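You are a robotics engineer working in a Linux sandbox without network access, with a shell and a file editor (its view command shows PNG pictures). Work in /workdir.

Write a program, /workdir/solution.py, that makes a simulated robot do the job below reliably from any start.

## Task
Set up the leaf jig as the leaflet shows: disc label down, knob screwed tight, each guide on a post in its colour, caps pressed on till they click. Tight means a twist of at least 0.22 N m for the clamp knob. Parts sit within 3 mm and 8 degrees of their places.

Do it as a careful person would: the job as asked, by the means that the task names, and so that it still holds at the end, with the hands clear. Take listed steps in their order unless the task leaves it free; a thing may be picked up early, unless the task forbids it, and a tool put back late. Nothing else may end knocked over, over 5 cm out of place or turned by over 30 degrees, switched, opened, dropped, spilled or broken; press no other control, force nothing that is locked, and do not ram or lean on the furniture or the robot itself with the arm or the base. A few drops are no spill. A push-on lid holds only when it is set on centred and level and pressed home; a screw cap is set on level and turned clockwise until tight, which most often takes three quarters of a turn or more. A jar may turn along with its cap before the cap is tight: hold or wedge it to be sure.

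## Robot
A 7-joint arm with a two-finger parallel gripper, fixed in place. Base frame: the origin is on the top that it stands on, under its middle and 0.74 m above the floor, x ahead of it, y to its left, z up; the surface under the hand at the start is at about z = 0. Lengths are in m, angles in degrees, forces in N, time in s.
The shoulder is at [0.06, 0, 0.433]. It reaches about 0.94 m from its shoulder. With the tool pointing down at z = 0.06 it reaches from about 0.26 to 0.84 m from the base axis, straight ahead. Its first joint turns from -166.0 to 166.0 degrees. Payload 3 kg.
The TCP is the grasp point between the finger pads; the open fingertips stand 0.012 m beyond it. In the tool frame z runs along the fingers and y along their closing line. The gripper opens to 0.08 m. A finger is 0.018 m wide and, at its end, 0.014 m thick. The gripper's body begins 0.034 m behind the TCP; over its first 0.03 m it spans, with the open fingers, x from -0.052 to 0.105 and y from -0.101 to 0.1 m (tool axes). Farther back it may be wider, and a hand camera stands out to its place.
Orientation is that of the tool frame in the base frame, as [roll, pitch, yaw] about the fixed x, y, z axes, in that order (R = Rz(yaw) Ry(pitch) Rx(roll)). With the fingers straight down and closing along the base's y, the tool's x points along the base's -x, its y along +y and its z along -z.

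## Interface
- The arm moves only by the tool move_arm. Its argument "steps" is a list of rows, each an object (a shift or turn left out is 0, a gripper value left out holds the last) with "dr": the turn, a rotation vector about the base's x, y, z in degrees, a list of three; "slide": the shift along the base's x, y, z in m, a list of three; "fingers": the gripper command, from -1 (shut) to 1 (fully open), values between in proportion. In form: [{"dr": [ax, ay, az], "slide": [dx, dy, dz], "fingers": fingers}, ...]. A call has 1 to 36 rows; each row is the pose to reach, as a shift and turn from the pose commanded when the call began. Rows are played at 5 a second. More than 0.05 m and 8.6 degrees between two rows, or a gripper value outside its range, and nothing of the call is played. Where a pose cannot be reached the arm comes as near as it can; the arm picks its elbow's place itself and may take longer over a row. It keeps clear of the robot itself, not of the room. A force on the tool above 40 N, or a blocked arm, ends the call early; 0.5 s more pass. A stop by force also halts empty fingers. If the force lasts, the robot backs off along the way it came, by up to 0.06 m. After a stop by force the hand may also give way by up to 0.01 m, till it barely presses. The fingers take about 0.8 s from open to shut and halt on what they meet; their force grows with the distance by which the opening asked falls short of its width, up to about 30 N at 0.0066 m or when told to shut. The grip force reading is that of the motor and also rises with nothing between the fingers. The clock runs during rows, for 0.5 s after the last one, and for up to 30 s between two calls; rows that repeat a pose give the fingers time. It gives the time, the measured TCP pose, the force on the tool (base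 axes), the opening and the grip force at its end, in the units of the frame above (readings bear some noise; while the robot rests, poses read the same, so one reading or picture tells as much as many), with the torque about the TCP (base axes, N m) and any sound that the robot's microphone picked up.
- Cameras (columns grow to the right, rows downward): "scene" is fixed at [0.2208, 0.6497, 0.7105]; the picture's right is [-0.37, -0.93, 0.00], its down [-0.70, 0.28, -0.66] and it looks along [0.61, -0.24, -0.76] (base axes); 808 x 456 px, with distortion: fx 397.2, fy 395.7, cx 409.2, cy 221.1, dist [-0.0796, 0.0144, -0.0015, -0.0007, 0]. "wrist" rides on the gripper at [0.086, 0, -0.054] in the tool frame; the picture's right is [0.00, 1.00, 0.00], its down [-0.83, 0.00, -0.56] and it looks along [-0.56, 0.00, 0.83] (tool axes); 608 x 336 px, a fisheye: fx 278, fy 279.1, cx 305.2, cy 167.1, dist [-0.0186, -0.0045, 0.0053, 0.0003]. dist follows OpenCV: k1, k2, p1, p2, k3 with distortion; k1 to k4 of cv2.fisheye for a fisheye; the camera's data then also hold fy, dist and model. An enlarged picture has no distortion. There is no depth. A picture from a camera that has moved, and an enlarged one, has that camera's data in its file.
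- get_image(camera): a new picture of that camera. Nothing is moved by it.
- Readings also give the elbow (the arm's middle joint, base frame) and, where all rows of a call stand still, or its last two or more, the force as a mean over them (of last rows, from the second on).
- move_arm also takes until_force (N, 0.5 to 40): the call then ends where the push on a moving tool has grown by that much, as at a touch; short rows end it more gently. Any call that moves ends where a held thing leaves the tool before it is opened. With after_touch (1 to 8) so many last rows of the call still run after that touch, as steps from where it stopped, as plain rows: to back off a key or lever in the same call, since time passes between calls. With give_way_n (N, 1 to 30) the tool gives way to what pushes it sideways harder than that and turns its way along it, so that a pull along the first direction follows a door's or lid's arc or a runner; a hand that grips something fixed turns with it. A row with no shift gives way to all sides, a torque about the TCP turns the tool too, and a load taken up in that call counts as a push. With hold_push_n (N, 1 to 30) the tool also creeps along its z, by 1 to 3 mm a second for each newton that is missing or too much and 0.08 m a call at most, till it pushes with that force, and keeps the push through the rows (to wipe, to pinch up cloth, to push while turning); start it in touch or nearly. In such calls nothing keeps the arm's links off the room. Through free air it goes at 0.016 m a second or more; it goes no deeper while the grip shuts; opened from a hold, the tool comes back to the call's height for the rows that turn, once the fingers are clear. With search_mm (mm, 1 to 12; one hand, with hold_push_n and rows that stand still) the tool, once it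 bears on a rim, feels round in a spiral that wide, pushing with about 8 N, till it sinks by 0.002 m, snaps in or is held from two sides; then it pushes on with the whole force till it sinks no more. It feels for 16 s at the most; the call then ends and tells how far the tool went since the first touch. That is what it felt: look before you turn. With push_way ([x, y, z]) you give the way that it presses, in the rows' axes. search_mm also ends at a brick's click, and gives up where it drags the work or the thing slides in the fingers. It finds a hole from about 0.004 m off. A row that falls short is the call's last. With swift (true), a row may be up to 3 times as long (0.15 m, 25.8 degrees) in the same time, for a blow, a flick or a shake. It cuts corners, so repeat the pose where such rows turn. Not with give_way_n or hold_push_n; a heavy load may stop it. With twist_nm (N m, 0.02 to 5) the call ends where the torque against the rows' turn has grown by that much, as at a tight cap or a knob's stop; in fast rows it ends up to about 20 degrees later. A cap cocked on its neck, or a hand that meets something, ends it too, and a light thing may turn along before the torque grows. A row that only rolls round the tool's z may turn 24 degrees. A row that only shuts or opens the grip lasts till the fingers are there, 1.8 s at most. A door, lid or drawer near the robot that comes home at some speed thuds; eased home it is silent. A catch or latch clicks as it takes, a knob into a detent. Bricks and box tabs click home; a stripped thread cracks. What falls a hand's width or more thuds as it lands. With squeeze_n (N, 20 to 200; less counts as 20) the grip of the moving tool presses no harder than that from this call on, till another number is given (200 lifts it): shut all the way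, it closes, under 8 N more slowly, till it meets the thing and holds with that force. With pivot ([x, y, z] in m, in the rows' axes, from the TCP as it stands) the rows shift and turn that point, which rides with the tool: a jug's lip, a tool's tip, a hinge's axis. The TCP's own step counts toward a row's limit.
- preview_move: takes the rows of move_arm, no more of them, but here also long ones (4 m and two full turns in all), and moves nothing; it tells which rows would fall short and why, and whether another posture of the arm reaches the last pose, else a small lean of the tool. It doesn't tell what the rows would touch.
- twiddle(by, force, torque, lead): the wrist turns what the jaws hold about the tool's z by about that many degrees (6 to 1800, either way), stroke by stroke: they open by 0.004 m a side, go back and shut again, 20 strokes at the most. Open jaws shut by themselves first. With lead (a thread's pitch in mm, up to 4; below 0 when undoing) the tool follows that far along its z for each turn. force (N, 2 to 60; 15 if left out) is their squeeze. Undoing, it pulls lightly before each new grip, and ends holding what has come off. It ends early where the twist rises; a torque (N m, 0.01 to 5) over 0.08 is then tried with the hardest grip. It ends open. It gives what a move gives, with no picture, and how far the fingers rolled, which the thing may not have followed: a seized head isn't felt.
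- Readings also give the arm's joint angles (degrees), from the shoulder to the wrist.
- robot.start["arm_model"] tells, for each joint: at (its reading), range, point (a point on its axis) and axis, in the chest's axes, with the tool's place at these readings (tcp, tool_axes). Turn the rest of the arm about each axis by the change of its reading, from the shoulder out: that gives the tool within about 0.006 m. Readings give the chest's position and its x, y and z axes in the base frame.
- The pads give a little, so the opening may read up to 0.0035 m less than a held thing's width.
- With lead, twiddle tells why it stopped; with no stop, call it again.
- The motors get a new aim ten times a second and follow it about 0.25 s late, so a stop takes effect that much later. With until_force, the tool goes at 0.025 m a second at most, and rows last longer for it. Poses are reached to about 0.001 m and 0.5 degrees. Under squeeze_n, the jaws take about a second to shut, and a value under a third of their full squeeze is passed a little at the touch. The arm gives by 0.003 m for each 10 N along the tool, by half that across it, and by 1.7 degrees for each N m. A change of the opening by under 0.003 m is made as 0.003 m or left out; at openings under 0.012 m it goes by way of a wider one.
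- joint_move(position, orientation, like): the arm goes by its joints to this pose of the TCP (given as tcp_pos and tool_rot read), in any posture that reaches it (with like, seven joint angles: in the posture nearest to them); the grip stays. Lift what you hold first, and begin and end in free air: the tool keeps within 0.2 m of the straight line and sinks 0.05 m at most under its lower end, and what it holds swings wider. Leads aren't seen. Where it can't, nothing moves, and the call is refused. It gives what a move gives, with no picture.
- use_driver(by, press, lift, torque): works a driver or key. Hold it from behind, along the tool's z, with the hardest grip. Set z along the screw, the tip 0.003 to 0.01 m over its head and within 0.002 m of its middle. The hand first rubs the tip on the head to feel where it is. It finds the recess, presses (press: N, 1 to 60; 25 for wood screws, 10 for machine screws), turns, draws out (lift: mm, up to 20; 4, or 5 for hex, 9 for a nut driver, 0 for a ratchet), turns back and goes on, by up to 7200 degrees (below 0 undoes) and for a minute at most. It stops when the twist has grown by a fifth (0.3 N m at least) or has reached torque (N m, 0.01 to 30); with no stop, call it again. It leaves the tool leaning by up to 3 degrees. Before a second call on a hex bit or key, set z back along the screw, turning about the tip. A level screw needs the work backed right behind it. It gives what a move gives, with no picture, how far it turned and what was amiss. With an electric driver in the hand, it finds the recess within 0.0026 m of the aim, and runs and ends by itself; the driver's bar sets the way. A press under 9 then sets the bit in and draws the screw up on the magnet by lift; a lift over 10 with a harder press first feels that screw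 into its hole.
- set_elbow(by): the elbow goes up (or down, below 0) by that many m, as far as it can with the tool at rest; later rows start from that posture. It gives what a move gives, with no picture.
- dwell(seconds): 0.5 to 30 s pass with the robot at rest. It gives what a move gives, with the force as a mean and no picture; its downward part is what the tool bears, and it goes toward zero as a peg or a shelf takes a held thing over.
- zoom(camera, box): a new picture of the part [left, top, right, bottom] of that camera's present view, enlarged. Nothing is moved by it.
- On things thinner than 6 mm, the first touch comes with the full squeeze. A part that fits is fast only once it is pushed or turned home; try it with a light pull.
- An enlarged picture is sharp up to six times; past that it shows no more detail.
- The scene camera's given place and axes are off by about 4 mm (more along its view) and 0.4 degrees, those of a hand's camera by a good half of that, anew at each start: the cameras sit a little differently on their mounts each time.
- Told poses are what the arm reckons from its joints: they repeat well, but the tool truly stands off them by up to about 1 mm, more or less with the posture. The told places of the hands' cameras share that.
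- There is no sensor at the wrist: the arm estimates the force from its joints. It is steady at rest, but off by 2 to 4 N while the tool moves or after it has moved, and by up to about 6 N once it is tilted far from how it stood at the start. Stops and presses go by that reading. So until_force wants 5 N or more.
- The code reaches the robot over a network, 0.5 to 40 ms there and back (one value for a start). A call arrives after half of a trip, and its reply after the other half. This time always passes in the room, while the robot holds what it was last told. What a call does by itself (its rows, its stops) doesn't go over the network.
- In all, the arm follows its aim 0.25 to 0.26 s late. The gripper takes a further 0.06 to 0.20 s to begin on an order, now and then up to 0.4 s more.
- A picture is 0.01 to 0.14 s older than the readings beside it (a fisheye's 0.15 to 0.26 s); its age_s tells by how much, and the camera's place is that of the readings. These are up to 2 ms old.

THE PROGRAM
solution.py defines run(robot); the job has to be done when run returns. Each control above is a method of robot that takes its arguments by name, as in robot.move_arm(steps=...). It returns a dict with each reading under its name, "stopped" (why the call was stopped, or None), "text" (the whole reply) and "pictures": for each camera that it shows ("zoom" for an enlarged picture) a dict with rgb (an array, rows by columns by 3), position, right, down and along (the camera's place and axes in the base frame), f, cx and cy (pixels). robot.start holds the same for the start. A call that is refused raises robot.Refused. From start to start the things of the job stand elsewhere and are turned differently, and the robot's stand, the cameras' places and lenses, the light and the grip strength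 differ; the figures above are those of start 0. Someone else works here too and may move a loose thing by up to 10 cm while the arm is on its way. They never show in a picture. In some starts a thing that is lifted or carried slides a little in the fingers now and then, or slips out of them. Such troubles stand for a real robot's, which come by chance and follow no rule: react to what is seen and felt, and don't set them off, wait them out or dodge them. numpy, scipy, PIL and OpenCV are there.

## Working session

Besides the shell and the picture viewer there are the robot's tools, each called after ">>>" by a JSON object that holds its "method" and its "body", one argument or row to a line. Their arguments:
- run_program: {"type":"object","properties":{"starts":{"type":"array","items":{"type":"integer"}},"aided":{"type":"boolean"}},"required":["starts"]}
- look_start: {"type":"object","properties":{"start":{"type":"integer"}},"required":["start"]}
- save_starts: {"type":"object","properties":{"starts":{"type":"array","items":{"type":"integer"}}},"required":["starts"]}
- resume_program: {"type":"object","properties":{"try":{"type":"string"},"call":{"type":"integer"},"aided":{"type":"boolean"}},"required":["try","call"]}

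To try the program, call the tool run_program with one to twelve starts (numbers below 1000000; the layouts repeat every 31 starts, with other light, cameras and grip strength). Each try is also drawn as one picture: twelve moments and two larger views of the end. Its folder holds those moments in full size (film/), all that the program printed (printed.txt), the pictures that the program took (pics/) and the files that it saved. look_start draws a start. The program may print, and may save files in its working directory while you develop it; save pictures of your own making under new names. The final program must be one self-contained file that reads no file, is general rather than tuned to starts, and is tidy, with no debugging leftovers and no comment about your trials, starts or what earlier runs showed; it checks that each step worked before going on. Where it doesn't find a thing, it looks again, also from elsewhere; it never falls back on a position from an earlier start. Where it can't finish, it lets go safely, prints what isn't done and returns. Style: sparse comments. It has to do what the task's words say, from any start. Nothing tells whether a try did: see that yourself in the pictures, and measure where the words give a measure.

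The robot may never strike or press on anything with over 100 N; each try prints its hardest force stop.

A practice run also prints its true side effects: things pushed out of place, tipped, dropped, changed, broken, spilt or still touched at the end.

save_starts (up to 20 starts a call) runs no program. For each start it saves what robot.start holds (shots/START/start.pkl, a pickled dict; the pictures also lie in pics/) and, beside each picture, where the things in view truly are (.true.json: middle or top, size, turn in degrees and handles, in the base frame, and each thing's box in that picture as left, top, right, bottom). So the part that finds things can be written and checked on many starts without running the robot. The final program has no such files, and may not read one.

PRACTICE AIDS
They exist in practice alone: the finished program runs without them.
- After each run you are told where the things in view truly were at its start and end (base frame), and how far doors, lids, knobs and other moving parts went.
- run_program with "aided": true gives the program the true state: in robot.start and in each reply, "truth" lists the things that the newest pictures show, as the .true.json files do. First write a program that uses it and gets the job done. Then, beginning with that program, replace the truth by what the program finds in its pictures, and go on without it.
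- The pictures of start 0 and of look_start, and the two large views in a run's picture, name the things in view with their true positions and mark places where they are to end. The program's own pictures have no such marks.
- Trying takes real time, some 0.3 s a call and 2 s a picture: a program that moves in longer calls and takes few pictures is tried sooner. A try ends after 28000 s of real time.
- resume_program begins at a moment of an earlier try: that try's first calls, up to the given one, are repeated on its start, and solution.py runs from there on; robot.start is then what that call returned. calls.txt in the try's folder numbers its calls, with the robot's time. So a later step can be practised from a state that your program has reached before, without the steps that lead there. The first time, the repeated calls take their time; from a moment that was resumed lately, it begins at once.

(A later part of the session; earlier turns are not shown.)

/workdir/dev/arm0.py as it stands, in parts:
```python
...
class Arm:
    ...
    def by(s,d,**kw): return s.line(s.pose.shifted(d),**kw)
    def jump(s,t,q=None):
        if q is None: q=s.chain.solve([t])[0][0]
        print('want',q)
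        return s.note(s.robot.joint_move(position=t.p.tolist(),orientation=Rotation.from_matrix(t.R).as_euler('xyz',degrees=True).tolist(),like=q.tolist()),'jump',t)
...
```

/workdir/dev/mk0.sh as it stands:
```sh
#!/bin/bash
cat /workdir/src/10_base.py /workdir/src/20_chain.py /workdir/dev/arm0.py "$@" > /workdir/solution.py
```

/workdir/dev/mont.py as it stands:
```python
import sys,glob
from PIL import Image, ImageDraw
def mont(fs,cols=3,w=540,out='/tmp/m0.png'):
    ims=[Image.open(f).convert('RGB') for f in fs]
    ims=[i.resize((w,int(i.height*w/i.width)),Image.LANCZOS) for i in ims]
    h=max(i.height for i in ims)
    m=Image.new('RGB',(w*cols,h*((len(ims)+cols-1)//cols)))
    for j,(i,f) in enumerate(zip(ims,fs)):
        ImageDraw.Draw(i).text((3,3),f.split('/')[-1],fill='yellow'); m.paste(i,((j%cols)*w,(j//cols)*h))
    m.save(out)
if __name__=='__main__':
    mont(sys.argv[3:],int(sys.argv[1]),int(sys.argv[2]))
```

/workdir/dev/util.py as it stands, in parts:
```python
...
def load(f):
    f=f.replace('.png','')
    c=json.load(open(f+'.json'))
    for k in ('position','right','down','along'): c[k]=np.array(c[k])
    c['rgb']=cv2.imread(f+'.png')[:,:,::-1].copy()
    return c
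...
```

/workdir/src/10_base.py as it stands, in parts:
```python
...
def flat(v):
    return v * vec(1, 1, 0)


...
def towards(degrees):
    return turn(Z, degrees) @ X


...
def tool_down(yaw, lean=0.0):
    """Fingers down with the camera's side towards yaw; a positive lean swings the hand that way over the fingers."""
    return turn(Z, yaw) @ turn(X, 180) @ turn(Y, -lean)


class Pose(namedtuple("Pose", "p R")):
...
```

```bash
cd /workdir; grep -v "^[a-z_' ]*: " runs/009_start18/printed.txt | cut -c1-420 | sed "s/{'stops so far.*//" ; grep -i -n "sound\|click\|heard" runs/009_start18/printed.txt | cut -c1-200 | head
```

```text
['stopped', 'text', 't', 'tcp_pos', 'tool_rot', 'ft_force', 'wrist_torque', 'width', 'gripper_force', 'joint angles', 'elbow', 'chest position', 'chest axes', 'taken', 'truth', 'pictures', 'arm_model']
start 224.8 [0.2643, 0.4201, 0.0704]  F [0.6, 1.8, 0.3] T [-0.31, 0.02, 0.05] w 0.0533 0.0 q [ 57  35   4 137 -18   9   2]  {'mean force': [0.66, 1.83, 0.47]}
line 226.2 [0.2638, 0.42, 0.1903] err [-0.5 -0.1 -0.1] [-0.02 -0.1   0.  ] F [0.9, -0.2, 0.1] T [-0.06, 0.16, -0.11] w 0.0533 0.0 q [ 49  14  14 143 -10  23  -5]  
want [ 64.26  40.28   0.01 160.86   0.01 -21.15  -9.75]
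jump 227.7 [0.187, 0.2645, 0.1665] err [-0.39  0.06  0.5 ] [ 0.16 -0.15  0.1 ] F [0.8, 1.6, 0.9] T [-0.33, 0.15, 0.14] w 0.0533 0.1 q [ 59   1   5 174  -2   5  -8]  
grip 228.7 [0.1871, 0.2646, 0.1665]  F [0.7, 1.3, 1.1] T [-0.27, 0.15, 0.13] w 0.0403 0.1 q [ 59   1   5 174  -2   5  -8]  {'mean force': [0.73, 1.47, 1.14]}
line 230.0 [0.187, 0.264, 0.0555] err [-0.39 -0.44 -0.5 ] [0. 0. 0.] F [-0.2, 1.7, 1.8] T [-0.3, 0.0, 0.19] w 0.0403 0.0 q [ 66  33  -2 164  -4 -17  -6]  
line 231.0 [0.1881, 0.264, 0.0396] err [ 0.71 -0.44 13.6 ] [0. 0. 0.] F [0.4, 0.8, 2.7] T [-0.3, -0.2, 0.26] w 0.0403 0.1 q [ 65  37  -2 162  -4 -20  -7]  {'out of reach, approached as far as the arm can': "row 2 (row 2: the arm would meet the robot's body; short by 0.004 m and 0.0 degrees)"}
grip 232.1 [0.1881, 0.264, 0.0396]  F [0.2, 0.8, 2.7] T [-0.31, -0.21, 0.26] w 0.0 16.2 q [ 65  37  -2 162  -4 -20  -7]  {'mean force': [0.39, 0.73, 2.73]}
line 234.0 [0.188, 0.2639, 0.1595] err [-0.1 -0.1 -0.1] [0. 0. 0.] F [-0.2, 0.9, 0.3] T [-0.13, -0.09, -0.1] w 0.0 16.1 q [ 60   3   3 174  -3   4  -8]  
want [ 94.39  28.39 -18.22 134.74  25.84  19.94  98.76]
jump 237.3 [0.2099, 0.4744, 0.1309] err [-0.55 -0.15 -0.35] [0.21 0.21 0.  ] F [2.0, -0.1, 1.1] T [-0.15, 0.21, 0.16] w 0.0 16.0 q [ 95  28 -18 135  27  20  98]  
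line 238.4 [0.2109, 0.4746, 0.0813] err [0.45 0.05 0.05] [-0.28 -0.28  0.1 ] F [-0.1, -0.7, 1.2] T [-0.1, -0.2, 0.09] w 0.0 16.1 q [ 91  36 -14 131  30  15  95]  
line 240.1 [0.2104, 0.474, 0.0711] err [-0.05 -0.55 22.85] [-0.28 -0.28  0.1 ] F [-0.2, 0.6, 5.5] T [-0.12, -0.18, 0.25] w 0.0029 5.3 q [ 90  38 -12 131  31  14  95] stopped in row 6: the force on the tool passed its limit at 40 N (the readings are from after the stop); the commanded pose is now the measured one 
search 243.4 [0.2088, 0.4747, 0.0709] err [-1.65  0.15 19.65] [-0.28 -0.42  0.  ] F [0.0, -0.6, 1.5] T [-0.15, 0.06, 0.06] w 0.0 0.1 q [ 90  38 -13 131  31  14  95] stopped in row 3: the force on the tool passed its limit at 40 N (the readings are from after the stop); the commanded pose is now the measured one {'mean force': [-0.35, -1.24, 9.23], 'the tool went since the first touch': [-0.0019, 0.0001, 0.0], 'stops 
stopped in row 3: the force on the tool passed its limit at 40 N (the readings are from after the stop); the commanded pose is now the measured one
grip 244.6 [0.2098, 0.4747, 0.071]  F [0.4, -0.2, 1.2] T [-0.23, 0.06, 0.05] w 0.0349 0.0 q [ 90  38 -13 131  31  14  95]  {'mean force': [0.49, -0.38, 1.15], 'stops so far': '2, the hardest at 40 N'}
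line 246.3 [0.2093, 0.4742, 0.171] err [-0.5 -0.5  0. ] [0. 0. 0.] F [0.3, 1.8, 1.5] T [-0.41, -0.01, -0.06] w 0.0349 0.1 q [ 99  22 -24 137  21  24 103]  
[{'name': 'red arc guide', 'centre': [0.194, 0.713, 0.019], 'size': [0.062, 0.075, 0.013], 'yaw': -24.0, 'tilt': 0, 'foot_top_z': [0.012, 0.025]}, {'name': 'blue arc guide', 'centre': [0.251, 0.583, 0.019], 'size': [0.056, 0.075, 0.013], 'yaw': -11.0, 'tilt': 0, 'foot_top_z': [0.012, 0.025]}, {'name': 'red arc guide', 'centre': [0.193, 0.284, 0.019], 'size': [0.062, 0.075, 0.013], 'yaw': -106.0, 'tilt': 0, 'foot_top_
want [ 70.28  53.48   0.   103.7    0.    22.82  81.28]
jump 247.8 [0.2679, 0.5795, 0.1657] err [ 0.21 -0.26 -0.3 ] [ 0.12  0.08 -0.1 ] F [-1.0, -0.6, 0.9] T [-0.15, -0.26, 0.02] w 0.0349 0.0 q [ 86  36 -16 112  17  35  70]  
grip 248.8 [0.2678, 0.5798, 0.1657]  F [0.2, -0.6, 0.2] T [-0.16, -0.14, 0.11] w 0.04 0.0 q [ 86  36 -16 112  17  35  70]  {'mean force': [-0.03, -0.35, 0.3], 'stops so far': '2, the hardest at 40 N'}
line 250.1 [0.2679, 0.5795, 0.0557] err [ 0.21 -0.26 -0.3 ] [0.02 0.1  0.1 ] F [-0.5, 0.8, 1.9] T [-0.32, -0.13, 0.19] w 0.04 0.1 q [ 82  50 -11 106  20  26  68]  
line 251.5 [0.268, 0.5804, 0.0265] err [0.31 0.64 0.5 ] [0.02 0.1  0.1 ] F [-0.2, 0.4, 0.6] T [-0.29, -0.13, 0.03] w 0.04 0.0 q [ 81  54 -10 103  20  24  68]  
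grip 252.8 [0.2674, 0.5796, 0.0266]  F [-1.1, -0.2, 1.4] T [-0.22, -0.21, -0.06] w 0.0216 21.8 q [ 82  54 -10 103  20  24  69]  {'mean force': [-0.91, -0.26, 1.12], 'stops so far': '2, the hardest at 40 N'}
line 254.7 [0.2675, 0.5796, 0.1468] err [0.1 0.  0.2] [-0.1   0.02  0.1 ] F [-0.4, -0.2, 0.5] T [-0.17, 0.15, 0.0] w 0.0216 22.0 q [ 86  38 -16 111  18  33  70]  
want [ 61.28  30.79  -0.   126.96  -0.    22.25  16.27]
jump 256.8 [0.3206, 0.476, 0.131] err [ 0.05  0.45 -0.25] [ 0.07 -0.07 -0.2 ] F [1.1, 0.9, 1.1] T [-0.3, 0.16, -0.02] w 0.0216 22.2 q [ 62  31   0 127   0  22  16]  
line 257.9 [0.3205, 0.4751, 0.0819] err [-0.05 -0.45  0.65] [-0.07 -0.07  0.1 ] F [-0.4, 1.4, 1.1] T [-0.3, -0.08, 0.05] w 0.0216 22.1 q [ 61  38   0 124   0  18  16]  
line 260.0 [0.3203, 0.4762, 0.0652] err [-0.25  0.65 16.95] [-0.14 -0.    0.1 ] F [0.4, 1.3, 0.5] T [-0.24, 0.1, 0.1] w 0.0216 21.5 q [ 61  41   0 123   0  16  16] stopped in row 8: the force on the tool changed by as much as was asked; the commanded pose now lies on the row's line, as far along as the tool got 
search 264.8 [0.3184, 0.4742, 0.0517] err [-2.15 -1.35  0.45] [ 0.07 -0.07  0.1 ] F [1.1, 1.7, 2.1] T [-0.28, 0.01, 0.28] w 0.0216 21.7 q [ 61  43   0 123   0  14  16] stopped in row 3: it sank and bears again, or is held from two sides; the commanded pose is now the measured one {'mean force': [-0.01, 0.64, 6.1], 'the tool went since the first touch': [-0.0021, -0.0018, -0.0136], 'stops so far': '2, the hardest at 4
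stopped in row 3: it sank and bears again, or is held from two sides; the commanded pose is now the measured one
grip 265.9 [0.3183, 0.4742, 0.0516]  F [0.2, 1.1, 1.7] T [-0.26, 0.0, 0.28] w 0.0346 0.2 q [ 61  43   0 123   0  14  16]  {'mean force': [0.39, 1.41, 1.75], 'stops so far': '2, the hardest at 40 N'}
line 267.7 [0.3185, 0.4738, 0.1517] err [ 0.2 -0.4  0.1] [0. 0. 0.] F [0.0, 1.1, 0.2] T [-0.27, -0.19, -0.14] w 0.0346 0.1 q [ 61  28   0 128   0  24  17]  
[{'name': 'red arc guide', 'centre': [0.194, 0.713, 0.019], 'size': [0.062, 0.075, 0.013], 'yaw': -24.0, 'tilt': 0, 'foot_top_z': [0.012, 0.025]}, {'name': 'blue arc guide', 'centre': [0.307, 0.462, 0.044], 'size': [0.056, 0.075, 0.013], 'yaw': 45.0, 'tilt': 0, 'foot_top_z': [0.037, 0.051]}, {'name': 'red arc guide', 'centre': [0.193, 0.284, 0.019], 'size': [0.062, 0.075, 0.013], 'yaw': -106.0, 'tilt': 0, 'foot_top_z
want [ 77.77  67.98   0.    72.21   0.    39.8  -78.23]
jump 270.5 [0.2128, 0.7047, 0.1657] err [ 0.21 -0.02 -0.3 ] [0. 0. 0.] F [-0.4, 1.8, 1.3] T [-0.23, -0.22, 0.08] w 0.0346 0.0 q [ 66  51  15  82 -16  48 -70]  
grip 271.4 [0.213, 0.7047, 0.1658]  F [-0.3, 1.4, 1.1] T [-0.2, -0.22, 0.07] w 0.0396 0.1 q [ 66  51  15  82 -16  48 -70]  {'mean force': [-0.2, 1.77, 1.29], 'stops so far': '2, the hardest at 40 N'}
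line 272.7 [0.2122, 0.7043, 0.0559] err [-0.39 -0.42 -0.1 ] [-0.09  0.04  0.  ] F [-0.1, 0.0, -0.7] T [-0.1, 0.0, -0.04] w 0.0396 0.1 q [ 68  65  13  75 -18  42 -69]  
line 274.1 [0.2121, 0.7056, 0.0263] err [-0.49  0.88  0.3 ] [0. 0. 0.] F [-0.2, 0.5, 0.7] T [0.03, -0.07, 0.11] w 0.0396 0.1 q [ 68  69  13  72 -18  41 -69]  
grip 275.1 [0.2122, 0.7057, 0.0264]  F [0.0, 0.7, 1.3] T [0.01, -0.08, 0.12] w 0.0216 22.2 q [ 68  69  13  72 -18  41 -69]  {'mean force': [0.14, 0.54, 1.02], 'stops so far': '2, the hardest at 40 N'}
line 277.0 [0.2119, 0.7049, 0.1462] err [-0.3 -0.8 -0.2] [0. 0. 0.] F [1.1, 1.1, 0.7] T [-0.22, -0.03, -0.01] w 0.0216 21.7 q [ 67  53  14  82 -16  47 -70]  
want [ 54.89  22.12  -0.   145.23  -0.    12.65 -80.12]
jump 279.6 [0.3175, 0.3659, 0.131] err [-0.05 -0.55 -0.25] [-0.21  0.21 -0.1 ] F [-0.1, 0.2, -0.7] T [-0.14, 0.08, 0.13] w 0.0216 21.9 q [ 52  22   2 145  -3  13 -78]  
line 280.7 [0.3179, 0.3671, 0.0811] err [ 0.35  0.65 -0.15] [ 0.28 -0.28 -0.1 ] F [-1.1, -0.6, -0.8] T [-0.16, -0.17, 0.06] w 0.0216 21.4 q [ 53  31   1 142  -5   6 -76]  
line 282.8 [0.3177, 0.367, 0.0651] err [ 0.15  0.55 16.85] [ 0.21 -0.21 -0.1 ] F [-1.0, -1.7, 2.2] T [-0.06, -0.17, 0.2] w 0.0216 21.9 q [ 53  34   1 141  -5   4 -76] stopped in row 8: the force on the tool changed by as much as was asked; the commanded pose now lies on the row's line, as far along as the tool got 
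search 287.5 [0.3184, 0.3653, 0.0518] err [ 0.85 -1.15  0.55] [0.49 0.21 0.4 ] F [0.3, 0.7, 1.9] T [-0.1, -0.02, 0.16] w 0.0216 22.4 q [ 52  37   1 140  -6   3 -76] stopped in row 3: it sank and bears again, or is held from two sides; the commanded pose is now the measured one {'mean force': [-0.66, -0.94, 6.57], 'the tool went since the first touch': [0.0009, -0.0018, -0.0133], 'stops so far': '2, the hardest at 40 
stopped in row 3: it sank and bears again, or is held from two sides; the commanded pose is now the measured one
grip 288.5 [0.3184, 0.3653, 0.0517]  F [-0.1, 0.7, 1.3] T [-0.08, 0.03, 0.16] w 0.0346 0.1 q [ 52  37   1 140  -6   3 -76]  {'mean force': [-0.26, 0.62, 1.19], 'stops so far': '2, the hardest at 40 N'}
line 290.2 [0.3186, 0.3655, 0.1518] err [0.2 0.2 0.1] [0. 0. 0.] F [-0.5, 1.0, -0.5] T [-0.3, -0.04, -0.11] w 0.0346 0.1 q [ 48  18   6 146  -5  15 -77]  
[{'name': 'red arc guide', 'centre': [0.304, 0.379, 0.044], 'size': [0.062, 0.075, 0.013], 'yaw': -45.0, 'tilt': 0, 'foot_top_z': [0.037, 0.051]}, {'name': 'blue arc guide', 'centre': [0.307, 0.462, 0.044], 'size': [0.056, 0.075, 0.013], 'yaw': 45.0, 'tilt': 0, 'foot_top_z': [0.037, 0.051]}, {'name': 'red arc guide', 'centre': [0.193, 0.284, 0.019], 'size': [0.062, 0.075, 0.013], 'yaw': -106.0, 'tilt': 0, 'foot_top_z
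want [  71.43   75.81    0.     56.45   -0.     47.74 -108.57]
jump 293.1 [0.2994, 0.7146, 0.166] err [-0.6 -0.4 -0.5] [-0.1 -0.   0.1] F [-0.6, 0.6, -0.5] T [-0.12, -0.07, 0.19] w 0.0346 0.0 q [  61   58   15   70  -15   54 -102]  
grip 294.3 [0.2995, 0.7146, 0.166]  F [-0.4, 0.7, -0.4] T [-0.12, -0.07, 0.19] w 0.0317 0.1 q [  61   58   15   70  -15   54 -102]  {'mean force': [-0.58, 0.63, -0.48], 'stops so far': '2, the hardest at 40 N'}
line 295.7 [0.2999, 0.7153, 0.0564] err [-0.1  0.3 -0.1] [-0.1 -0.   0.1] F [0.8, 0.5, 0.5] T [-0.19, 0.05, 0.0] w 0.0317 0.1 q [  63   72   14   60  -17   49 -102]  
line 297.1 [0.3005, 0.7152, 0.0268] err [0.5 0.2 0.3] [ 0.2  0.1 -0.2] F [0.9, 0.4, 1.5] T [-0.06, 0.04, 0.05] w 0.0317 0.2 q [  63   77   13   56  -17   49 -102]  
grip 298.0 [0.3004, 0.7151, 0.0266]  F [1.0, 0.3, 1.8] T [-0.02, 0.07, 0.05] w 0.0173 22.0 q [  63   77   13   56  -17   49 -102]  {'mean force': [1.08, 0.28, 1.67], 'stops so far': '2, the hardest at 40 N'}
line 299.9 [0.3007, 0.7154, 0.1469] err [0.3 0.3 0.3] [0. 0. 0.] F [1.3, 1.3, 2.0] T [-0.24, 0.08, -0.06] w 0.0173 21.9 q [  61   60   16   69  -17   53 -101]  
want [ 72.39  37.53  -0.   131.83   0.    10.64 -62.61]
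jump 302.6 [0.2102, 0.4743, 0.1443] err [-0.25 -0.25 -0.05] [-0.21  0.07 -0.  ] F [1.2, 1.4, 1.8] T [-0.31, 0.18, 0.14] w 0.0173 22.1 q [ 61  25  10 136 -12  20 -54]  
line 303.7 [0.2103, 0.4748, 0.0789] err [-0.15  0.25 -0.45] [0.28 0.   0.1 ] F [-0.6, 0.7, 1.9] T [-0.19, -0.08, 0.08] w 0.0173 21.8 q [ 64  35   6 133 -16  12 -51]  
line 305.5 [0.2107, 0.4743, 0.0728] err [ 0.25 -0.25 11.45] [0.21 0.07 0.1 ] F [-1.2, -0.7, 1.6] T [-0.18, -0.32, 0.05] w 0.0173 22.1 q [ 64  36   6 132 -16  12 -51] stopped in row 6: the force on the tool changed by as much as was asked; the commanded pose now lies on the row's line, as far along as the tool got 
search 308.0 [0.2106, 0.4736, 0.066] err [ 0.15 -0.95  1.65] [0.28 0.   0.1 ] F [0.2, -0.2, 0.7] T [0.01, -0.1, 0.29] w 0.0173 22.5 q [ 64  38   5 132 -16  11 -51] stopped in row 3: it sank and bears again, or is held from two sides; the commanded pose is now the measured one {'mean force': [-0.61, -3.59, 10.69], 'the tool went since the first touch': [-0.0001, -0.0007, -0.0066], 'heard': 'snap', 'stops so far': '2, 
stopped in row 3: it sank and bears again, or is held from two sides; the commanded pose is now the measured one
grip 309.0 [0.2106, 0.4736, 0.0659]  F [0.0, -0.2, 0.3] T [0.03, -0.1, 0.26] w 0.0353 0.1 q [ 64  38   5 132 -16  11 -51]  {'mean force': [0.09, -0.12, 0.61], 'stops so far': '2, the hardest at 40 N'}
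line 310.5 [0.2109, 0.4739, 0.1258] err [ 0.3  0.3 -0.1] [ 0.   0.  -0.1] F [0.4, 0.8, 1.3] T [-0.23, -0.06, -0.07] w 0.0353 0.0 q [ 61  28   9 136 -15  17 -52]  
[{'name': 'black post cap', 'centre': [0.211, 0.474, 0.058], 'size': [0.018, 0.018, 0.014], 'yaw': -135.0, 'tilt': 0, 'foot_top_z': [0.051, 0.065]}, {'name': 'black post cap', 'centre': [0.299, 0.655, 0.019], 'size': [0.018, 0.018, 0.014], 'yaw': 91.0, 'tilt': 0, 'foot_top_z': [0.012, 0.027]}, {'name': 'black post cap', 'centre': [0.289, 0.091, 0.007], 'size': [0.018, 0.018, 0.014], 'yaw': 7.0, 'tilt': 0, 'foot_top_z
want [69.94 63.76  0.   80.89  0.   35.36 69.94]
jump 313.9 [0.2986, 0.6549, 0.1666] err [-0.4 -0.1  0.1] [0. 0. 0.] F [-0.6, 0.1, 0.3] T [-0.13, -0.26, 0.04] w 0.0353 0.0 q [ 82  47 -14  90  15  45  62]  
grip 315.1 [0.2987, 0.6548, 0.1666]  F [-0.5, -0.1, 0.3] T [-0.12, -0.25, 0.04] w 0.032 0.0 q [ 82  47 -14  90  15  45  62]  {'mean force': [-0.39, 0.05, 0.19], 'stops so far': '2, the hardest at 40 N'}
line 316.5 [0.2992, 0.6549, 0.0557] err [ 0.2 -0.1 -0.8] [0. 0. 0.] F [1.1, 0.4, 0.5] T [-0.1, 0.04, 0.01] w 0.032 0.0 q [ 80  60 -11  84  16  38  61]  
line 317.9 [0.2992, 0.6551, 0.0278] err [0.2 0.1 1.3] [0. 0. 0.] F [0.3, -0.4, 0.0] T [-0.09, -0.05, -0.03] w 0.032 0.1 q [ 79  64 -11  81  16  36  61]  
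grip 318.8 [0.2992, 0.6551, 0.0278]  F [0.4, -0.5, 0.3] T [-0.08, -0.03, -0.03] w 0.0173 22.0 q [ 79  64 -11  81  16  36  61]  {'mean force': [0.36, -0.5, 0.14], 'stops so far': '2, the hardest at 40 N'}
line 320.7 [0.2992, 0.6549, 0.1472] err [ 0.  -0.2 -0.6] [-0.1 -0.  -0. ] F [0.4, 1.6, 1.1] T [-0.29, 0.0, 0.08] w 0.0173 22.4 q [ 82  49 -14  89  15  44  61]  
want [ 61.28  40.95  -0.   123.08  -0.    15.98  16.27]
jump 322.7 [0.3203, 0.4759, 0.144] err [-0.25  0.35 -0.35] [-0.07 -0.21  0.1 ] F [0.2, -0.3, 1.1] T [0.06, 0.06, 0.13] w 0.0173 22.1 q [ 69  29  -7 127   8  24  11]  
line 323.9 [0.3209, 0.475, 0.0793] err [ 0.35 -0.55 -0.05] [-0.    0.28 -0.  ] F [0.3, 1.0, 1.7] T [-0.32, -0.02, 0.06] w 0.0173 22.0 q [ 68  39  -6 124  12  18   7]  
line 325.3 [0.321, 0.4753, 0.0744] err [ 0.45 -0.25 13.05] [-0.    0.28 -0.  ] F [0.6, -0.7, 0.0] T [-0.07, 0.08, 0.2] w 0.0173 22.6 q [ 68  40  -5 124  12  18   7] stopped in row 4: the force on the tool changed by as much as was asked; the commanded pose now lies on the row's line, as far along as the tool got 
search 329.8 [0.3195, 0.4744, 0.066] err [-1.05 -1.15  1.65] [ 0.21 -0.07 -0.1 ] F [0.8, 0.8, 1.8] T [-0.11, 0.17, 0.21] w 0.0173 22.2 q [ 68  41  -5 123  12  16   8] stopped in row 3: it sank and bears again, or is held from two sides; the commanded pose is now the measured one {'mean force': [1.0, -0.38, 9.07], 'the tool went since the first touch': [-0.0019, -0.0012, -0.0081], 'heard': 'snap', 'stops so far': '2, 
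stopped in row 3: it sank and bears again, or is held from two sides; the commanded pose is now the measured one
grip 331.2 [0.3195, 0.4744, 0.0658]  F [-0.9, 1.1, 1.4] T [-0.09, -0.02, 0.25] w 0.0353 0.0 q [ 68  41  -5 123  12  16   8]  {'mean force': [0.21, 1.13, 1.77], 'stops so far': '2, the hardest at 40 N'}
line 332.5 [0.3194, 0.4743, 0.126] err [-0.1 -0.1  0.2] [0. 0. 0.] F [1.5, 0.0, 0.4] T [-0.3, 0.25, 0.11] w 0.0353 0.0 q [ 70  32  -7 127  10  22   9]  
[{'name': 'black post cap', 'centre': [0.211, 0.474, 0.058], 'size': [0.018, 0.018, 0.014], 'yaw': -135.0, 'tilt': 0, 'foot_top_z': [0.051, 0.065]}, {'name': 'black post cap', 'centre': [0.319, 0.474, 0.058], 'size': [0.018, 0.018, 0.014], 'yaw': 135.0, 'tilt': 0, 'foot_top_z': [0.051, 0.065]}, {'name': 'black post cap', 'centre': [0.289, 0.091, 0.007], 'size': [0.018, 0.018, 0.014], 'yaw': 7.0, 'tilt': 0, 'foot_top_
want [ 16.29  42.4    0.01 157.24   0.01 -19.64  16.28]
jump 334.6 [0.3576, 0.0869, 0.155] err [-0.4 -0.1  0.5] [-0.  -0.2 -0.1] F [0.7, 0.9, 0.9] T [-0.36, 0.22, 0.0] w 0.0353 0.1 q [ 47   7 -22 169  30   5  -4]  
grip 335.8 [0.3576, 0.0871, 0.1549]  F [0.6, 0.8, 0.9] T [-0.36, 0.19, 0.0] w 0.032 0.0 q [ 47   7 -22 169  30   5  -4]  {'mean force': [0.62, 0.71, 0.81], 'stops so far': '2, the hardest at 40 N'}
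line 337.3 [0.358, 0.087, 0.0441] err [ 0.   0.  -0.4] [-0.1  0.3  0. ] F [-0.2, 0.9, 0.7] T [-0.29, -0.02, 0.07] w 0.032 0.1 q [ -4  41  29 153  62 -21 -42]  
line 338.7 [0.36, 0.0851, 0.0267] err [ 2.  -1.9 12.2] [-3.5  -0.79 -0.22] F [1.0, -4.7, 34.3] T [-2.39, 0.17, 0.04] w 0.032 0.0 q [  0  46  27 150  62 -26 -40]  
grip 339.6 [0.3588, 0.0885, 0.0256]  F [-0.1, -3.8, 2.8] T [0.09, -0.01, -0.02] w 0.0 16.6 q [  2  46  26 150  64 -26 -41] stopped in row 1: the force on the tool passed its limit at 132 N (the readings are from after the stop); the commanded pose is now the measured one {'mean force': [0.74, -4.43, 33.49], 'stops so far': '3, the hardest at 132 N', 'stopped in row 1': 'the force on the tool passed its limit at 132 N
line 341.6 [0.3587, 0.092, 0.1454] err [-0.1  3.5 -0.2] [-0.  -0.3  0.2] F [-0.7, 0.4, -0.1] T [-0.19, -0.03, -0.1] w 0.0 16.6 q [ 71  14 -38 166  45   6 -11]  
want [ 54.89  34.39  -0.   140.95   0.     4.67 -80.12]
jump 343.8 [0.3173, 0.3661, 0.1448] err [-0.25 -0.35  0.45] [-0.14 -0.14  0.2 ] F [-0.3, 1.2, 1.2] T [-0.29, -0.01, -0.09] w 0.0 16.2 q [ 44  20   9 146 -12  15 -71]  
line 344.9 [0.3176, 0.367, 0.0782] err [ 0.05  0.55 -1.15] [-0.07 -0.07  0.  ] F [0.5, 0.0, 1.7] T [-0.21, 0.08, 0.12] w 0.0 16.3 q [ 48  32   3 142 -16   7 -68]  
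line 346.9 [0.318, 0.3665, 0.071] err [0.45 0.05 9.65] [-0.07 -0.07  0.  ] F [0.3, -0.1, 1.5] T [-0.03, 0.08, 0.06] w 0.0 16.3 q [ 49  33   3 141 -17   6 -67] stopped in row 7: the force on the tool changed by as much as was asked; the commanded pose now lies on the row's line, as far along as the tool got 
search 351.5 [0.3148, 0.3682, 0.0712] err [-2.75  1.75  6.85] [ 0.    0.14 -0.2 ] F [0.9, -0.1, 0.7] T [-0.12, 0.1, 0.09] w 0.0 16.5 q [ 49  33   3 141 -17   6 -67] stopped in row 3: the force on the tool passed its limit at 40 N (the readings are from after the stop); the commanded pose is now the measured one {'mean force': [0.95, -1.3, 9.35], 'the tool went since the first touch': [-0.003, 0.0019, 0.0], 'stops so 
stopped in row 3: the force on the tool passed its limit at 40 N (the readings are from after the stop); the commanded pose is now the measured one
grip 352.7 [0.3148, 0.3682, 0.0712]  F [1.8, 0.7, 0.6] T [-0.23, 0.16, 0.13] w 0.0349 0.1 q [ 49  33   3 141 -17   6 -67]  {'mean force': [1.51, 0.44, 0.79], 'stops so far': '4, the hardest at 132 N'}
line 354.0 [0.3149, 0.3677, 0.1316] err [ 0.1 -0.5  0.4] [0. 0. 0.] F [0.5, 0.0, -0.6] T [-0.06, 0.0, -0.11] w 0.0349 0.1 q [ 44  22   9 145 -14  13 -69]  
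[{'name': 'black post cap', 'centre': [0.211, 0.474, 0.058], 'size': [0.018, 0.018, 0.014], 'yaw': -135.0, 'tilt': 0, 'foot_top_z': [0.051, 0.065]}, {'name': 'black post cap', 'centre': [0.319, 0.474, 0.058], 'size': [0.018, 0.018, 0.014], 'yaw': 135.0, 'tilt': 0, 'foot_top_z': [0.051, 0.065]}, {'name': 'black post cap', 'centre': [0.29, 0.085, 0.007], 'size': [0.018, 0.018, 0.014], 'yaw': 11.0, 'tilt': 0, 'foot_top_
108:search 308.0 [0.2106, 0.4736, 0.066] err [ 0.15 -0.95  1.65] [0.28 0.   0.1 ] F [0.2, -0.2, 0.7] T [0.01, -0.1, 0.29] w 0.0173 22.5 q [ 64  38   5 132 -16  11 -51] stopped in row 3: it sank and be
123:heard: snap
140:search 329.8 [0.3195, 0.4744, 0.066] err [-1.05 -1.15  1.65] [ 0.21 -0.07 -0.1 ] F [0.8, 0.8, 1.8] T [-0.11, 0.17, 0.21] w 0.0173 22.2 q [ 68  41  -5 123  12  16   8] stopped in row 3: it sank and
155:heard: snap
```

View /workdir/runs/009_start18/film.png

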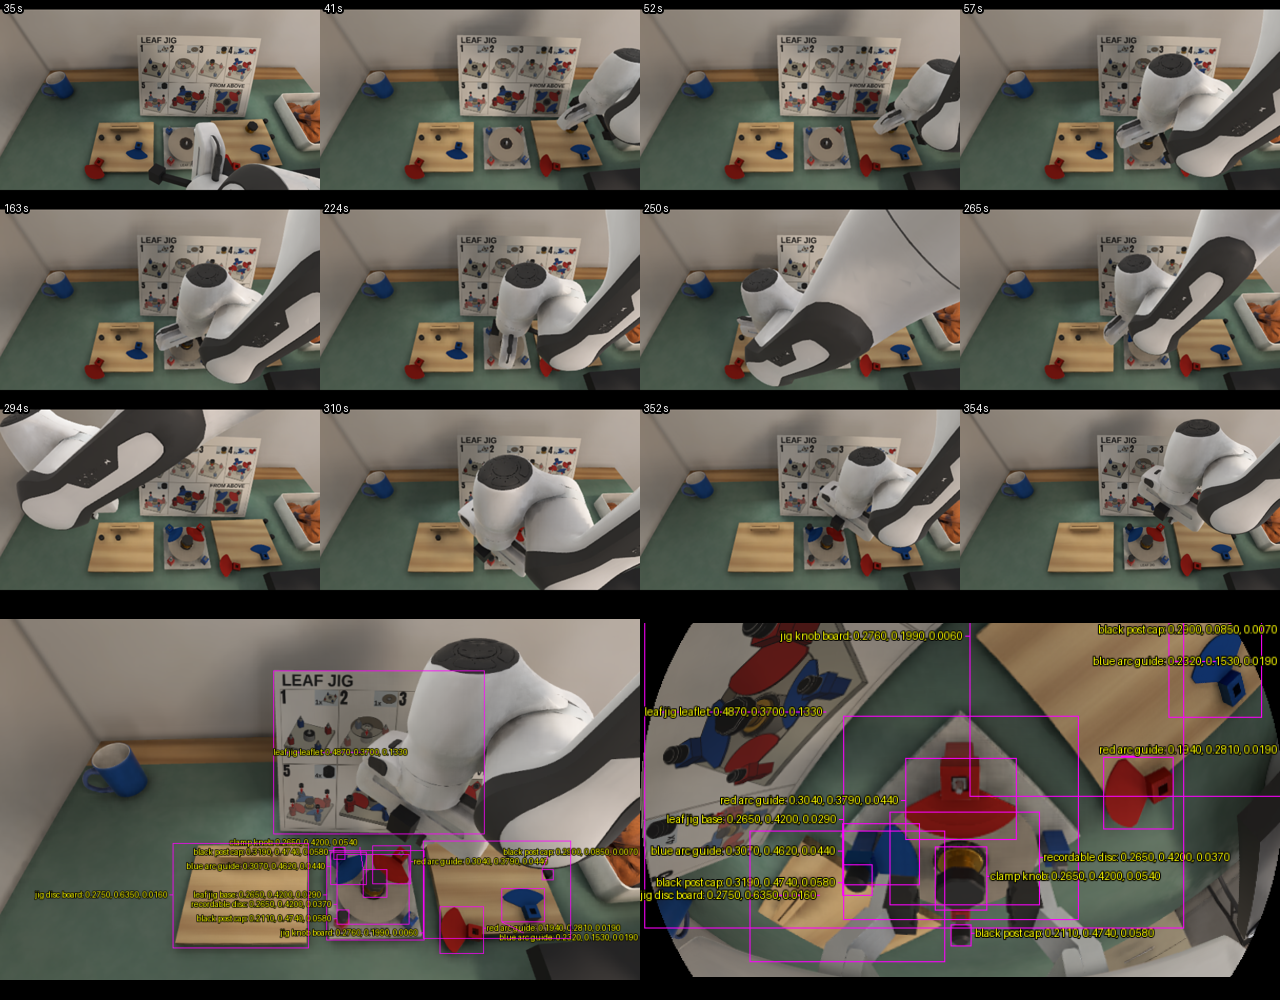

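```bash
cd /workdir; python3 - <<'E'
import pickle,numpy as np
for s in range(0,31,3):
    d=pickle.load(open(f'shots/{s}/start.pkl','rb')); w=d['pictures']['wrist']
    print(s,d['tcp_pos'],d['tool_rot'],d['width'],round(w['f'],1),w['rgb'].shape,w['cx'],w['cy'])
print({k:v for k,v in w.items() if k!='rgb'})
E
cat > dev/e6.py <<'E'
def run(robot):
    import pickle
    a=Arm(robot); out=[]
    def keep(r,k):
        p=dict(r['pictures'][k]); p['rgb']=cv2.imencode('.png',p['rgb'])[1]
        out.append(dict(pic=p,tcp_pos=a.reply['tcp_pos'],tool_rot=a.reply['tool_rot'],width=a.width,truth=r.get('truth'),keys=list(r)))
    a.by((.34-a.pose.p[2])*Z)
    for b in (-35,-10,15,40,65,90):
        t=Pose(flat(a.chain.shoulder)+.46*towards(b)+.34*Z,tool_down(b-90,-22))
        a.jump(t); robot.dwell(seconds=.5)
        keep(robot.get_image(camera='wrist'),'wrist')
        H,W=robot.start['pictures']['wrist']['rgb'].shape[:2]
        for l in (.12,.38): keep(robot.zoom(camera='wrist',box=[int(l*W),0,int(l*W+.8*H),int(.8*H)]),'zoom')
    pickle.dump(out,open('survey.pkl','wb'))
E
bash dev/mk0.sh dev/e6.py
```

```text
0 [0.4801, -0.0718, 0.2646] [180.0, 0.0, -180.0] 0.08 278.0 (336, 608, 3) 305.2 167.1
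3 [0.4999, 0.0145, 0.3036] [-180.0, 0.1, 179.9] 0.08 278.0 (336, 608, 3) 305.2 167.1
6 [0.419, 0.3194, 0.2982] [179.9, 0.0, 179.8] 0.08 278.0 (336, 608, 3) 305.2 167.1
9 [0.4827, -0.0995, 0.3363] [-180.0, 0.0, -180.0] 0.08 278.0 (336, 608, 3) 305.2 167.1
12 [0.468, 0.1285, 0.2586] [-180.0, 0.0, 180.0] 0.0799 278.0 (336, 608, 3) 305.2 167.1
15 [0.3918, 0.274, 0.273] [180.0, 0.0, 180.0] 0.08 278.0 (336, 608, 3) 305.2 167.1
18 [0.359, 0.3265, 0.3031] [179.9, 0.1, -179.9] 0.0799 278.0 (336, 608, 3) 305.2 167.1
21 [0.0666, 0.5458, 0.3231] [-180.0, 0.0, -180.0] 0.0799 278.0 (336, 608, 3) 305.2 167.1
24 [0.4035, 0.2692, 0.268] [-180.0, 0.0, -180.0] 0.08 278.0 (336, 608, 3) 305.2 167.1
27 [0.3675, 0.3385, 0.3019] [180.0, 0.0, -179.9] 0.0799 278.0 (336, 608, 3) 305.2 167.1
30 [0.3015, 0.3798, 0.3291] [-180.0, -0.1, 179.9] 0.0802 278.0 (336, 608, 3) 305.2 167.1
{'position': array([0.2163, 0.3805, 0.385 ]), 'right': array([-9.0e-04,  1.0e+00, -1.8e-03]), 'down': array([0.8281, 0.0017, 0.5607]), 'along': array([ 0.5607, -0.0009, -0.8281]), 'f': 278.0, 'cx': 305.2, 'cy': 167.1, 'fy': 279.1, 'dist': array([-0.0186, -0.0045,  0.0053,  0.0003]), 'model': 'fisheye', 'age_s': 0.227}
```

>>> {"method": "run_program", "body": {
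  "starts": [0,1],
  "aided": true
}}

```text
start 0: the program ran to its end; ended at 20 s after 31 calls; force stops 0; side effects: none; picture: runs/010_start0/film.png
truly, at the start (base frame, m): leaf jig base middle [0.52, 0.145, 0.029], turned -135.0 degrees; recordable disc middle [0.722, 0.246, 0.071], turned 45.0 degrees; red arc guide middle [0.747, 0.402, 0.014], turned -46.0 degrees; blue arc guide middle [0.59, 0.273, 0.019], turned -99.0 degrees; red arc guide middle [0.422, 0.031, 0.019], turned -132.0 degrees; blue arc guide middle [0.325, -0.032, 0.019], turned 144.0 degrees; black post cap middle [0.779, 0.353, 0.007], turned -5.0 degrees; black post cap middle [0.64, 0.216, 0.019], turned -135.0 degrees; black post cap middle [0.541, -0.033, 0.009], turned -137.0 degrees; black post cap middle [0.402, -0.133, 0.009], turned -138.0 degrees; clamp knob middle [0.438, -0.069, 0.029], turned 9.0 degrees; leaf jig leaflet middle [0.688, -0.052, 0.133], turned -143.0 degrees; jig knob board middle [0.375, -0.014, 0.006], turned -135.0 degrees; orange club t-shirt middle [0.214, -0.265, 0.039], its own corners (two of the hem, then the upper outer ends) [[0.135, -0.208, 0.006], [0.186, -0.283, 0.006], [0.221, -0.362, 0.005], [0.246, -0.182, 0.005]], the middle of its top edge [0.31, -0.309, 0.015], 21% lying open; shirt basket middle [0.212, -0.269, 0.033], turned -135.0 degrees
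truly, at the end (base frame, m): leaf jig base middle [0.52, 0.145, 0.029], turned -135.0 degrees; recordable disc middle [0.722, 0.246, 0.071], turned 45.0 degrees; red arc guide middle [0.747, 0.402, 0.014], turned -46.0 degrees; blue arc guide middle [0.59, 0.273, 0.019], turned -99.0 degrees; red arc guide middle [0.422, 0.031, 0.019], turned -132.0 degrees; blue arc guide middle [0.325, -0.032, 0.019], turned 144.0 degrees; black post cap middle [0.779, 0.353, 0.007], turned -5.0 degrees; black post cap middle [0.64, 0.216, 0.019], turned -135.0 degrees; black post cap middle [0.541, -0.033, 0.009], turned -137.0 degrees; black post cap middle [0.402, -0.133, 0.009], turned -138.0 degrees; clamp knob middle [0.438, -0.069, 0.029], turned 9.0 degrees
start 0.0 [0.4801, -0.0718, 0.2646]  F [0.0, 0.0, 0.0] T [0.0, 0.0, 0.0] w 0.08 0.2 q [ 40  -5 -51 151  -7  32  -4]  
line 1.1 [0.4802, -0.0714, 0.3399] err [ 0.1  0.4 -0.1] [0. 0. 0.] F [1.1, 0.1, -1.2] T [0.07, 0.24, -0.11] w 0.08 0.1 q [ 35 -18 -45 148 -18  47   4]  
want [-29.22  -5.73   0.61 140.09 -28.2   51.78 -64.76]
jump 3.7 [0.4366, -0.2643, 0.3397] err [-0.21 -0.25 -0.3 ] [ 0.03 -0.13 -0.16] F [1.3, 0.1, -1.3] T [-0.11, 0.24, -0.3] w 0.08 0.1 q [-28  -6  -1 140 -28  52 -65]  
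want [ -4.22  -5.73   0.61 140.09 -28.2   51.78 -64.76]
jump 6.3 [0.5131, -0.0793, 0.3403] err [0.09 0.78 0.3 ] [0.05 0.27 0.09] F [0.3, 0.2, -1.3] T [-0.23, 0.26, -0.02] w 0.08 0.0 q [ -4  -6   1 140 -28  52 -65]  
want [ 20.78  -5.73   0.61 140.09 -28.2   51.78 -64.76]
jump 8.9 [0.5039, 0.1198, 0.3396] err [-0.43  0.94 -0.4 ] [ 0.12 -0.06 -0.16] F [1.1, -0.3, -1.4] T [-0.18, 0.26, -0.29] w 0.08 0.1 q [ 19  -6   2 140 -28  52 -65]  
want [ 45.78  -5.73   0.61 140.09 -28.2   51.78 -64.76]
jump 12.3 [0.4126, 0.2955, 0.34] err [0.22 0.02 0.  ] [-0.12  0.14 -0.27] F [1.5, -0.1, 0.1] T [-0.1, 0.24, -0.06] w 0.08 0.0 q [ 44  -6   2 140 -28  52 -65]  
want [ 70.78  -5.73   0.61 140.09 -28.2   51.78 -64.76]
jump 15.0 [0.254, 0.4166, 0.3402] err [-0.4 -0.1  0.2] [-0.17  0.08 -0.07] F [0.4, 0.0, 1.0] T [-0.02, 0.09, -0.14] w 0.08 0.2 q [ 71  -6   1 140 -28  52 -65]  
want [ 95.78  -5.73   0.61 140.09 -28.2   51.78 -64.76]
jump 18.3 [0.0607, 0.4599, 0.3403] err [0.7 0.1 0.3] [ 0.19  0.1  -0.03] F [1.1, -0.1, 0.5] T [0.05, 0.18, -0.02] w 0.08 0.1 q [ 92  -6   4 140 -28  51 -65]

start 1: the program ran to its end; ended at 20 s after 31 calls; force stops 0; side effects: none; picture: runs/010_start1/film.png
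truly, at the start (base frame, m): leaf jig base middle [0.265, 0.42, 0.029], turned -90.0 degrees; recordable disc middle [0.336, 0.635, 0.071], turned 90.0 degrees; red arc guide middle [0.182, 0.692, 0.019], turned -33.0 degrees; blue arc guide middle [0.179, 0.578, 0.017], turned -56.0 degrees; red arc guide middle [0.249, 0.271, 0.019], turned -153.0 degrees; blue arc guide middle [0.232, 0.157, 0.019], turned -180.0 degrees; black post cap middle [0.342, 0.751, 0.007], turned 162.0 degrees; black post cap middle [0.328, 0.548, 0.019], turned 150.0 degrees; black post cap middle [0.383, 0.245, 0.009], turned -88.0 degrees; black post cap middle [0.376, 0.217, 0.007], turned 146.0 degrees; clamp knob middle [0.335, 0.167, 0.029], turned -99.0 degrees; leaf jig leaflet middle [0.518, 0.439, 0.133], turned -94.0 degrees; jig knob board middle [0.275, 0.205, 0.006], turned -90.0 degrees
truly, at the end (base frame, m): leaf jig base middle [0.265, 0.42, 0.029], turned -90.0 degrees; recordable disc middle [0.336, 0.635, 0.071], turned 90.0 degrees; red arc guide middle [0.182, 0.692, 0.019], turned -33.0 degrees; blue arc guide middle [0.179, 0.578, 0.017], turned -56.0 degrees; red arc guide middle [0.249, 0.271, 0.019], turned -153.0 degrees; blue arc guide middle [0.232, 0.157, 0.019], turned -180.0 degrees; black post cap middle [0.342, 0.751, 0.007], turned 162.0 degrees; black post cap middle [0.328, 0.548, 0.019], turned 150.0 degrees; black post cap middle [0.383, 0.245, 0.009], turned -88.0 degrees; black post cap middle [0.376, 0.217, 0.007], turned 146.0 degrees; clamp knob middle [0.335, 0.167, 0.029], turned -99.0 degrees; jig disc board middle [0.275, 0.635, 0.016], turned -90.0 degrees
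start 0.0 [0.4773, 0.2924, 0.2675]  F [0.0, 0.0, 0.0] T [0.0, 0.0, 0.0] w 0.0799 0.0 q [ 35   8   0 135   0  37  35]  
line 1.1 [0.4771, 0.2915, 0.3404] err [-0.2 -0.9  0.4] [0. 0. 0.] F [-1.3, -0.2, 0.5] T [-0.1, -0.18, -0.13] w 0.0799 0.0 q [ 34   0   0 133   0  47  35]  
want [-29.23  -5.71   0.61 140.1  -28.21  51.76 -64.74]
jump 4.3 [0.4368, -0.2638, 0.3402] err [-0.11  0.02  0.2 ] [ 0.05  0.08 -0.04] F [0.4, -0.1, 0.2] T [-0.12, 0.06, -0.1] w 0.0799 0.0 q [-24  -6  -4 140 -29  52 -64]  
want [ -4.23  -5.71   0.61 140.1  -28.21  51.76 -64.74]
jump 6.8 [0.513, -0.079, 0.34] err [-0.11  0.85  0.  ] [-0.08  0.11  0.26] F [0.4, 0.5, 0.6] T [-0.06, 0.04, -0.03] w 0.0799 0.0 q [-11  -6   7 140 -28  52 -66]  
want [ 20.77  -5.71   0.61 140.1  -28.21  51.76 -64.74]
jump 9.6 [0.5045, 0.119, 0.3398] err [ 0.07 -0.08 -0.2 ] [ 0.14 -0.15 -0.23] F [-0.8, 0.2, 0.7] T [0.0, -0.16, -0.02] w 0.0799 0.1 q [ 21  -6   1 140 -28  52 -64]  
want [ 45.77  -5.71   0.61 140.1  -28.21  51.76 -64.74]
jump 12.9 [0.4125, 0.2954, 0.3398] err [ 0.02 -0.31 -0.2 ] [-0.2   0.08  0.02] F [-0.2, 0.3, -0.1] T [-0.04, -0.04, -0.05] w 0.0799 0.0 q [ 44  -6   2 140 -28  52 -65]  
want [ 70.77  -5.71   0.61 140.1  -28.21  51.76 -64.74]
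jump 15.4 [0.2544, 0.4166, 0.3401] err [-0.1  -0.33  0.1 ] [-0.25 -0.1  -0.18] F [-0.1, 0.8, 1.4] T [-0.22, 0.05, -0.06] w 0.0799 0.1 q [ 70  -6   2 140 -28  52 -65]  
want [ 95.77  -5.71   0.61 140.1  -28.21  51.76 -64.74]
jump 18.6 [0.0614, 0.4598, 0.3395] err [ 1.3  -0.22 -0.5 ] [ 0.   0.2 -0.1] F [-0.5, 1.4, 0.3] T [-0.15, 0.07, -0.08] w 0.0799 0.1 q [ 91  -6   5 140 -28  51 -65]
```

```bash
cd /workdir; ls runs runs/*_start0; cat runs/*_start0/printed.txt | cut -c1-200; python3 dev/mont.py 3 530 $(ls runs/*_start0/pics/*_wrist.png | tail -6) $(ls runs/01*_start1/pics/*_wrist.png | tail -6)
```

```text
runs:
003_start1
004_start1
005_start14
006_start7
007_start18
008_start18
009_start18
010_start0
010_start1

runs/010_start0:
calls.txt
film
film.png
pics
printed.txt
solution.py
survey.pkl
start 0.0 [0.4801, -0.0718, 0.2646]  F [0.0, 0.0, 0.0] T [0.0, 0.0, 0.0] w 0.08 0.2 q [ 40  -5 -51 151  -7  32  -4]  
line 1.1 [0.4802, -0.0714, 0.3399] err [ 0.1  0.4 -0.1] [0. 0. 0.] F [1.1, 0.1, -1.2] T [0.07, 0.24, -0.11] w 0.08 0.1 q [ 35 -18 -45 148 -18  47   4]  
want [-29.22  -5.73   0.61 140.09 -28.2   51.78 -64.76]
jump 3.7 [0.4366, -0.2643, 0.3397] err [-0.21 -0.25 -0.3 ] [ 0.03 -0.13 -0.16] F [1.3, 0.1, -1.3] T [-0.11, 0.24, -0.3] w 0.08 0.1 q [-28  -6  -1 140 -28  52 -65]  
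want [ -4.22  -5.73   0.61 140.09 -28.2   51.78 -64.76]
jump 6.3 [0.5131, -0.0793, 0.3403] err [0.09 0.78 0.3 ] [0.05 0.27 0.09] F [0.3, 0.2, -1.3] T [-0.23, 0.26, -0.02] w 0.08 0.0 q [ -4  -6   1 140 -28  52 -65]  
want [ 20.78  -5.73   0.61 140.09 -28.2   51.78 -64.76]
jump 8.9 [0.5039, 0.1198, 0.3396] err [-0.43  0.94 -0.4 ] [ 0.12 -0.06 -0.16] F [1.1, -0.3, -1.4] T [-0.18, 0.26, -0.29] w 0.08 0.1 q [ 19  -6   2 140 -28  52 -65]  
want [ 45.78  -5.73   0.61 140.09 -28.2   51.78 -64.76]
jump 12.3 [0.4126, 0.2955, 0.34] err [0.22 0.02 0.  ] [-0.12  0.14 -0.27] F [1.5, -0.1, 0.1] T [-0.1, 0.24, -0.06] w 0.08 0.0 q [ 44  -6   2 140 -28  52 -65]  
want [ 70.78  -5.73   0.61 140.09 -28.2   51.78 -64.76]
jump 15.0 [0.254, 0.4166, 0.3402] err [-0.4 -0.1  0.2] [-0.17  0.08 -0.07] F [0.4, 0.0, 1.0] T [-0.02, 0.09, -0.14] w 0.08 0.2 q [ 71  -6   1 140 -28  52 -65]  
want [ 95.78  -5.73   0.61 140.09 -28.2   51.78 -64.76]
jump 18.3 [0.0607, 0.4599, 0.3403] err [0.7 0.1 0.3] [ 0.19  0.1  -0.03] F [1.1, -0.1, 0.5] T [0.05, 0.18, -0.02] w 0.08 0.1 q [ 92  -6   4 140 -28  51 -65]  
```

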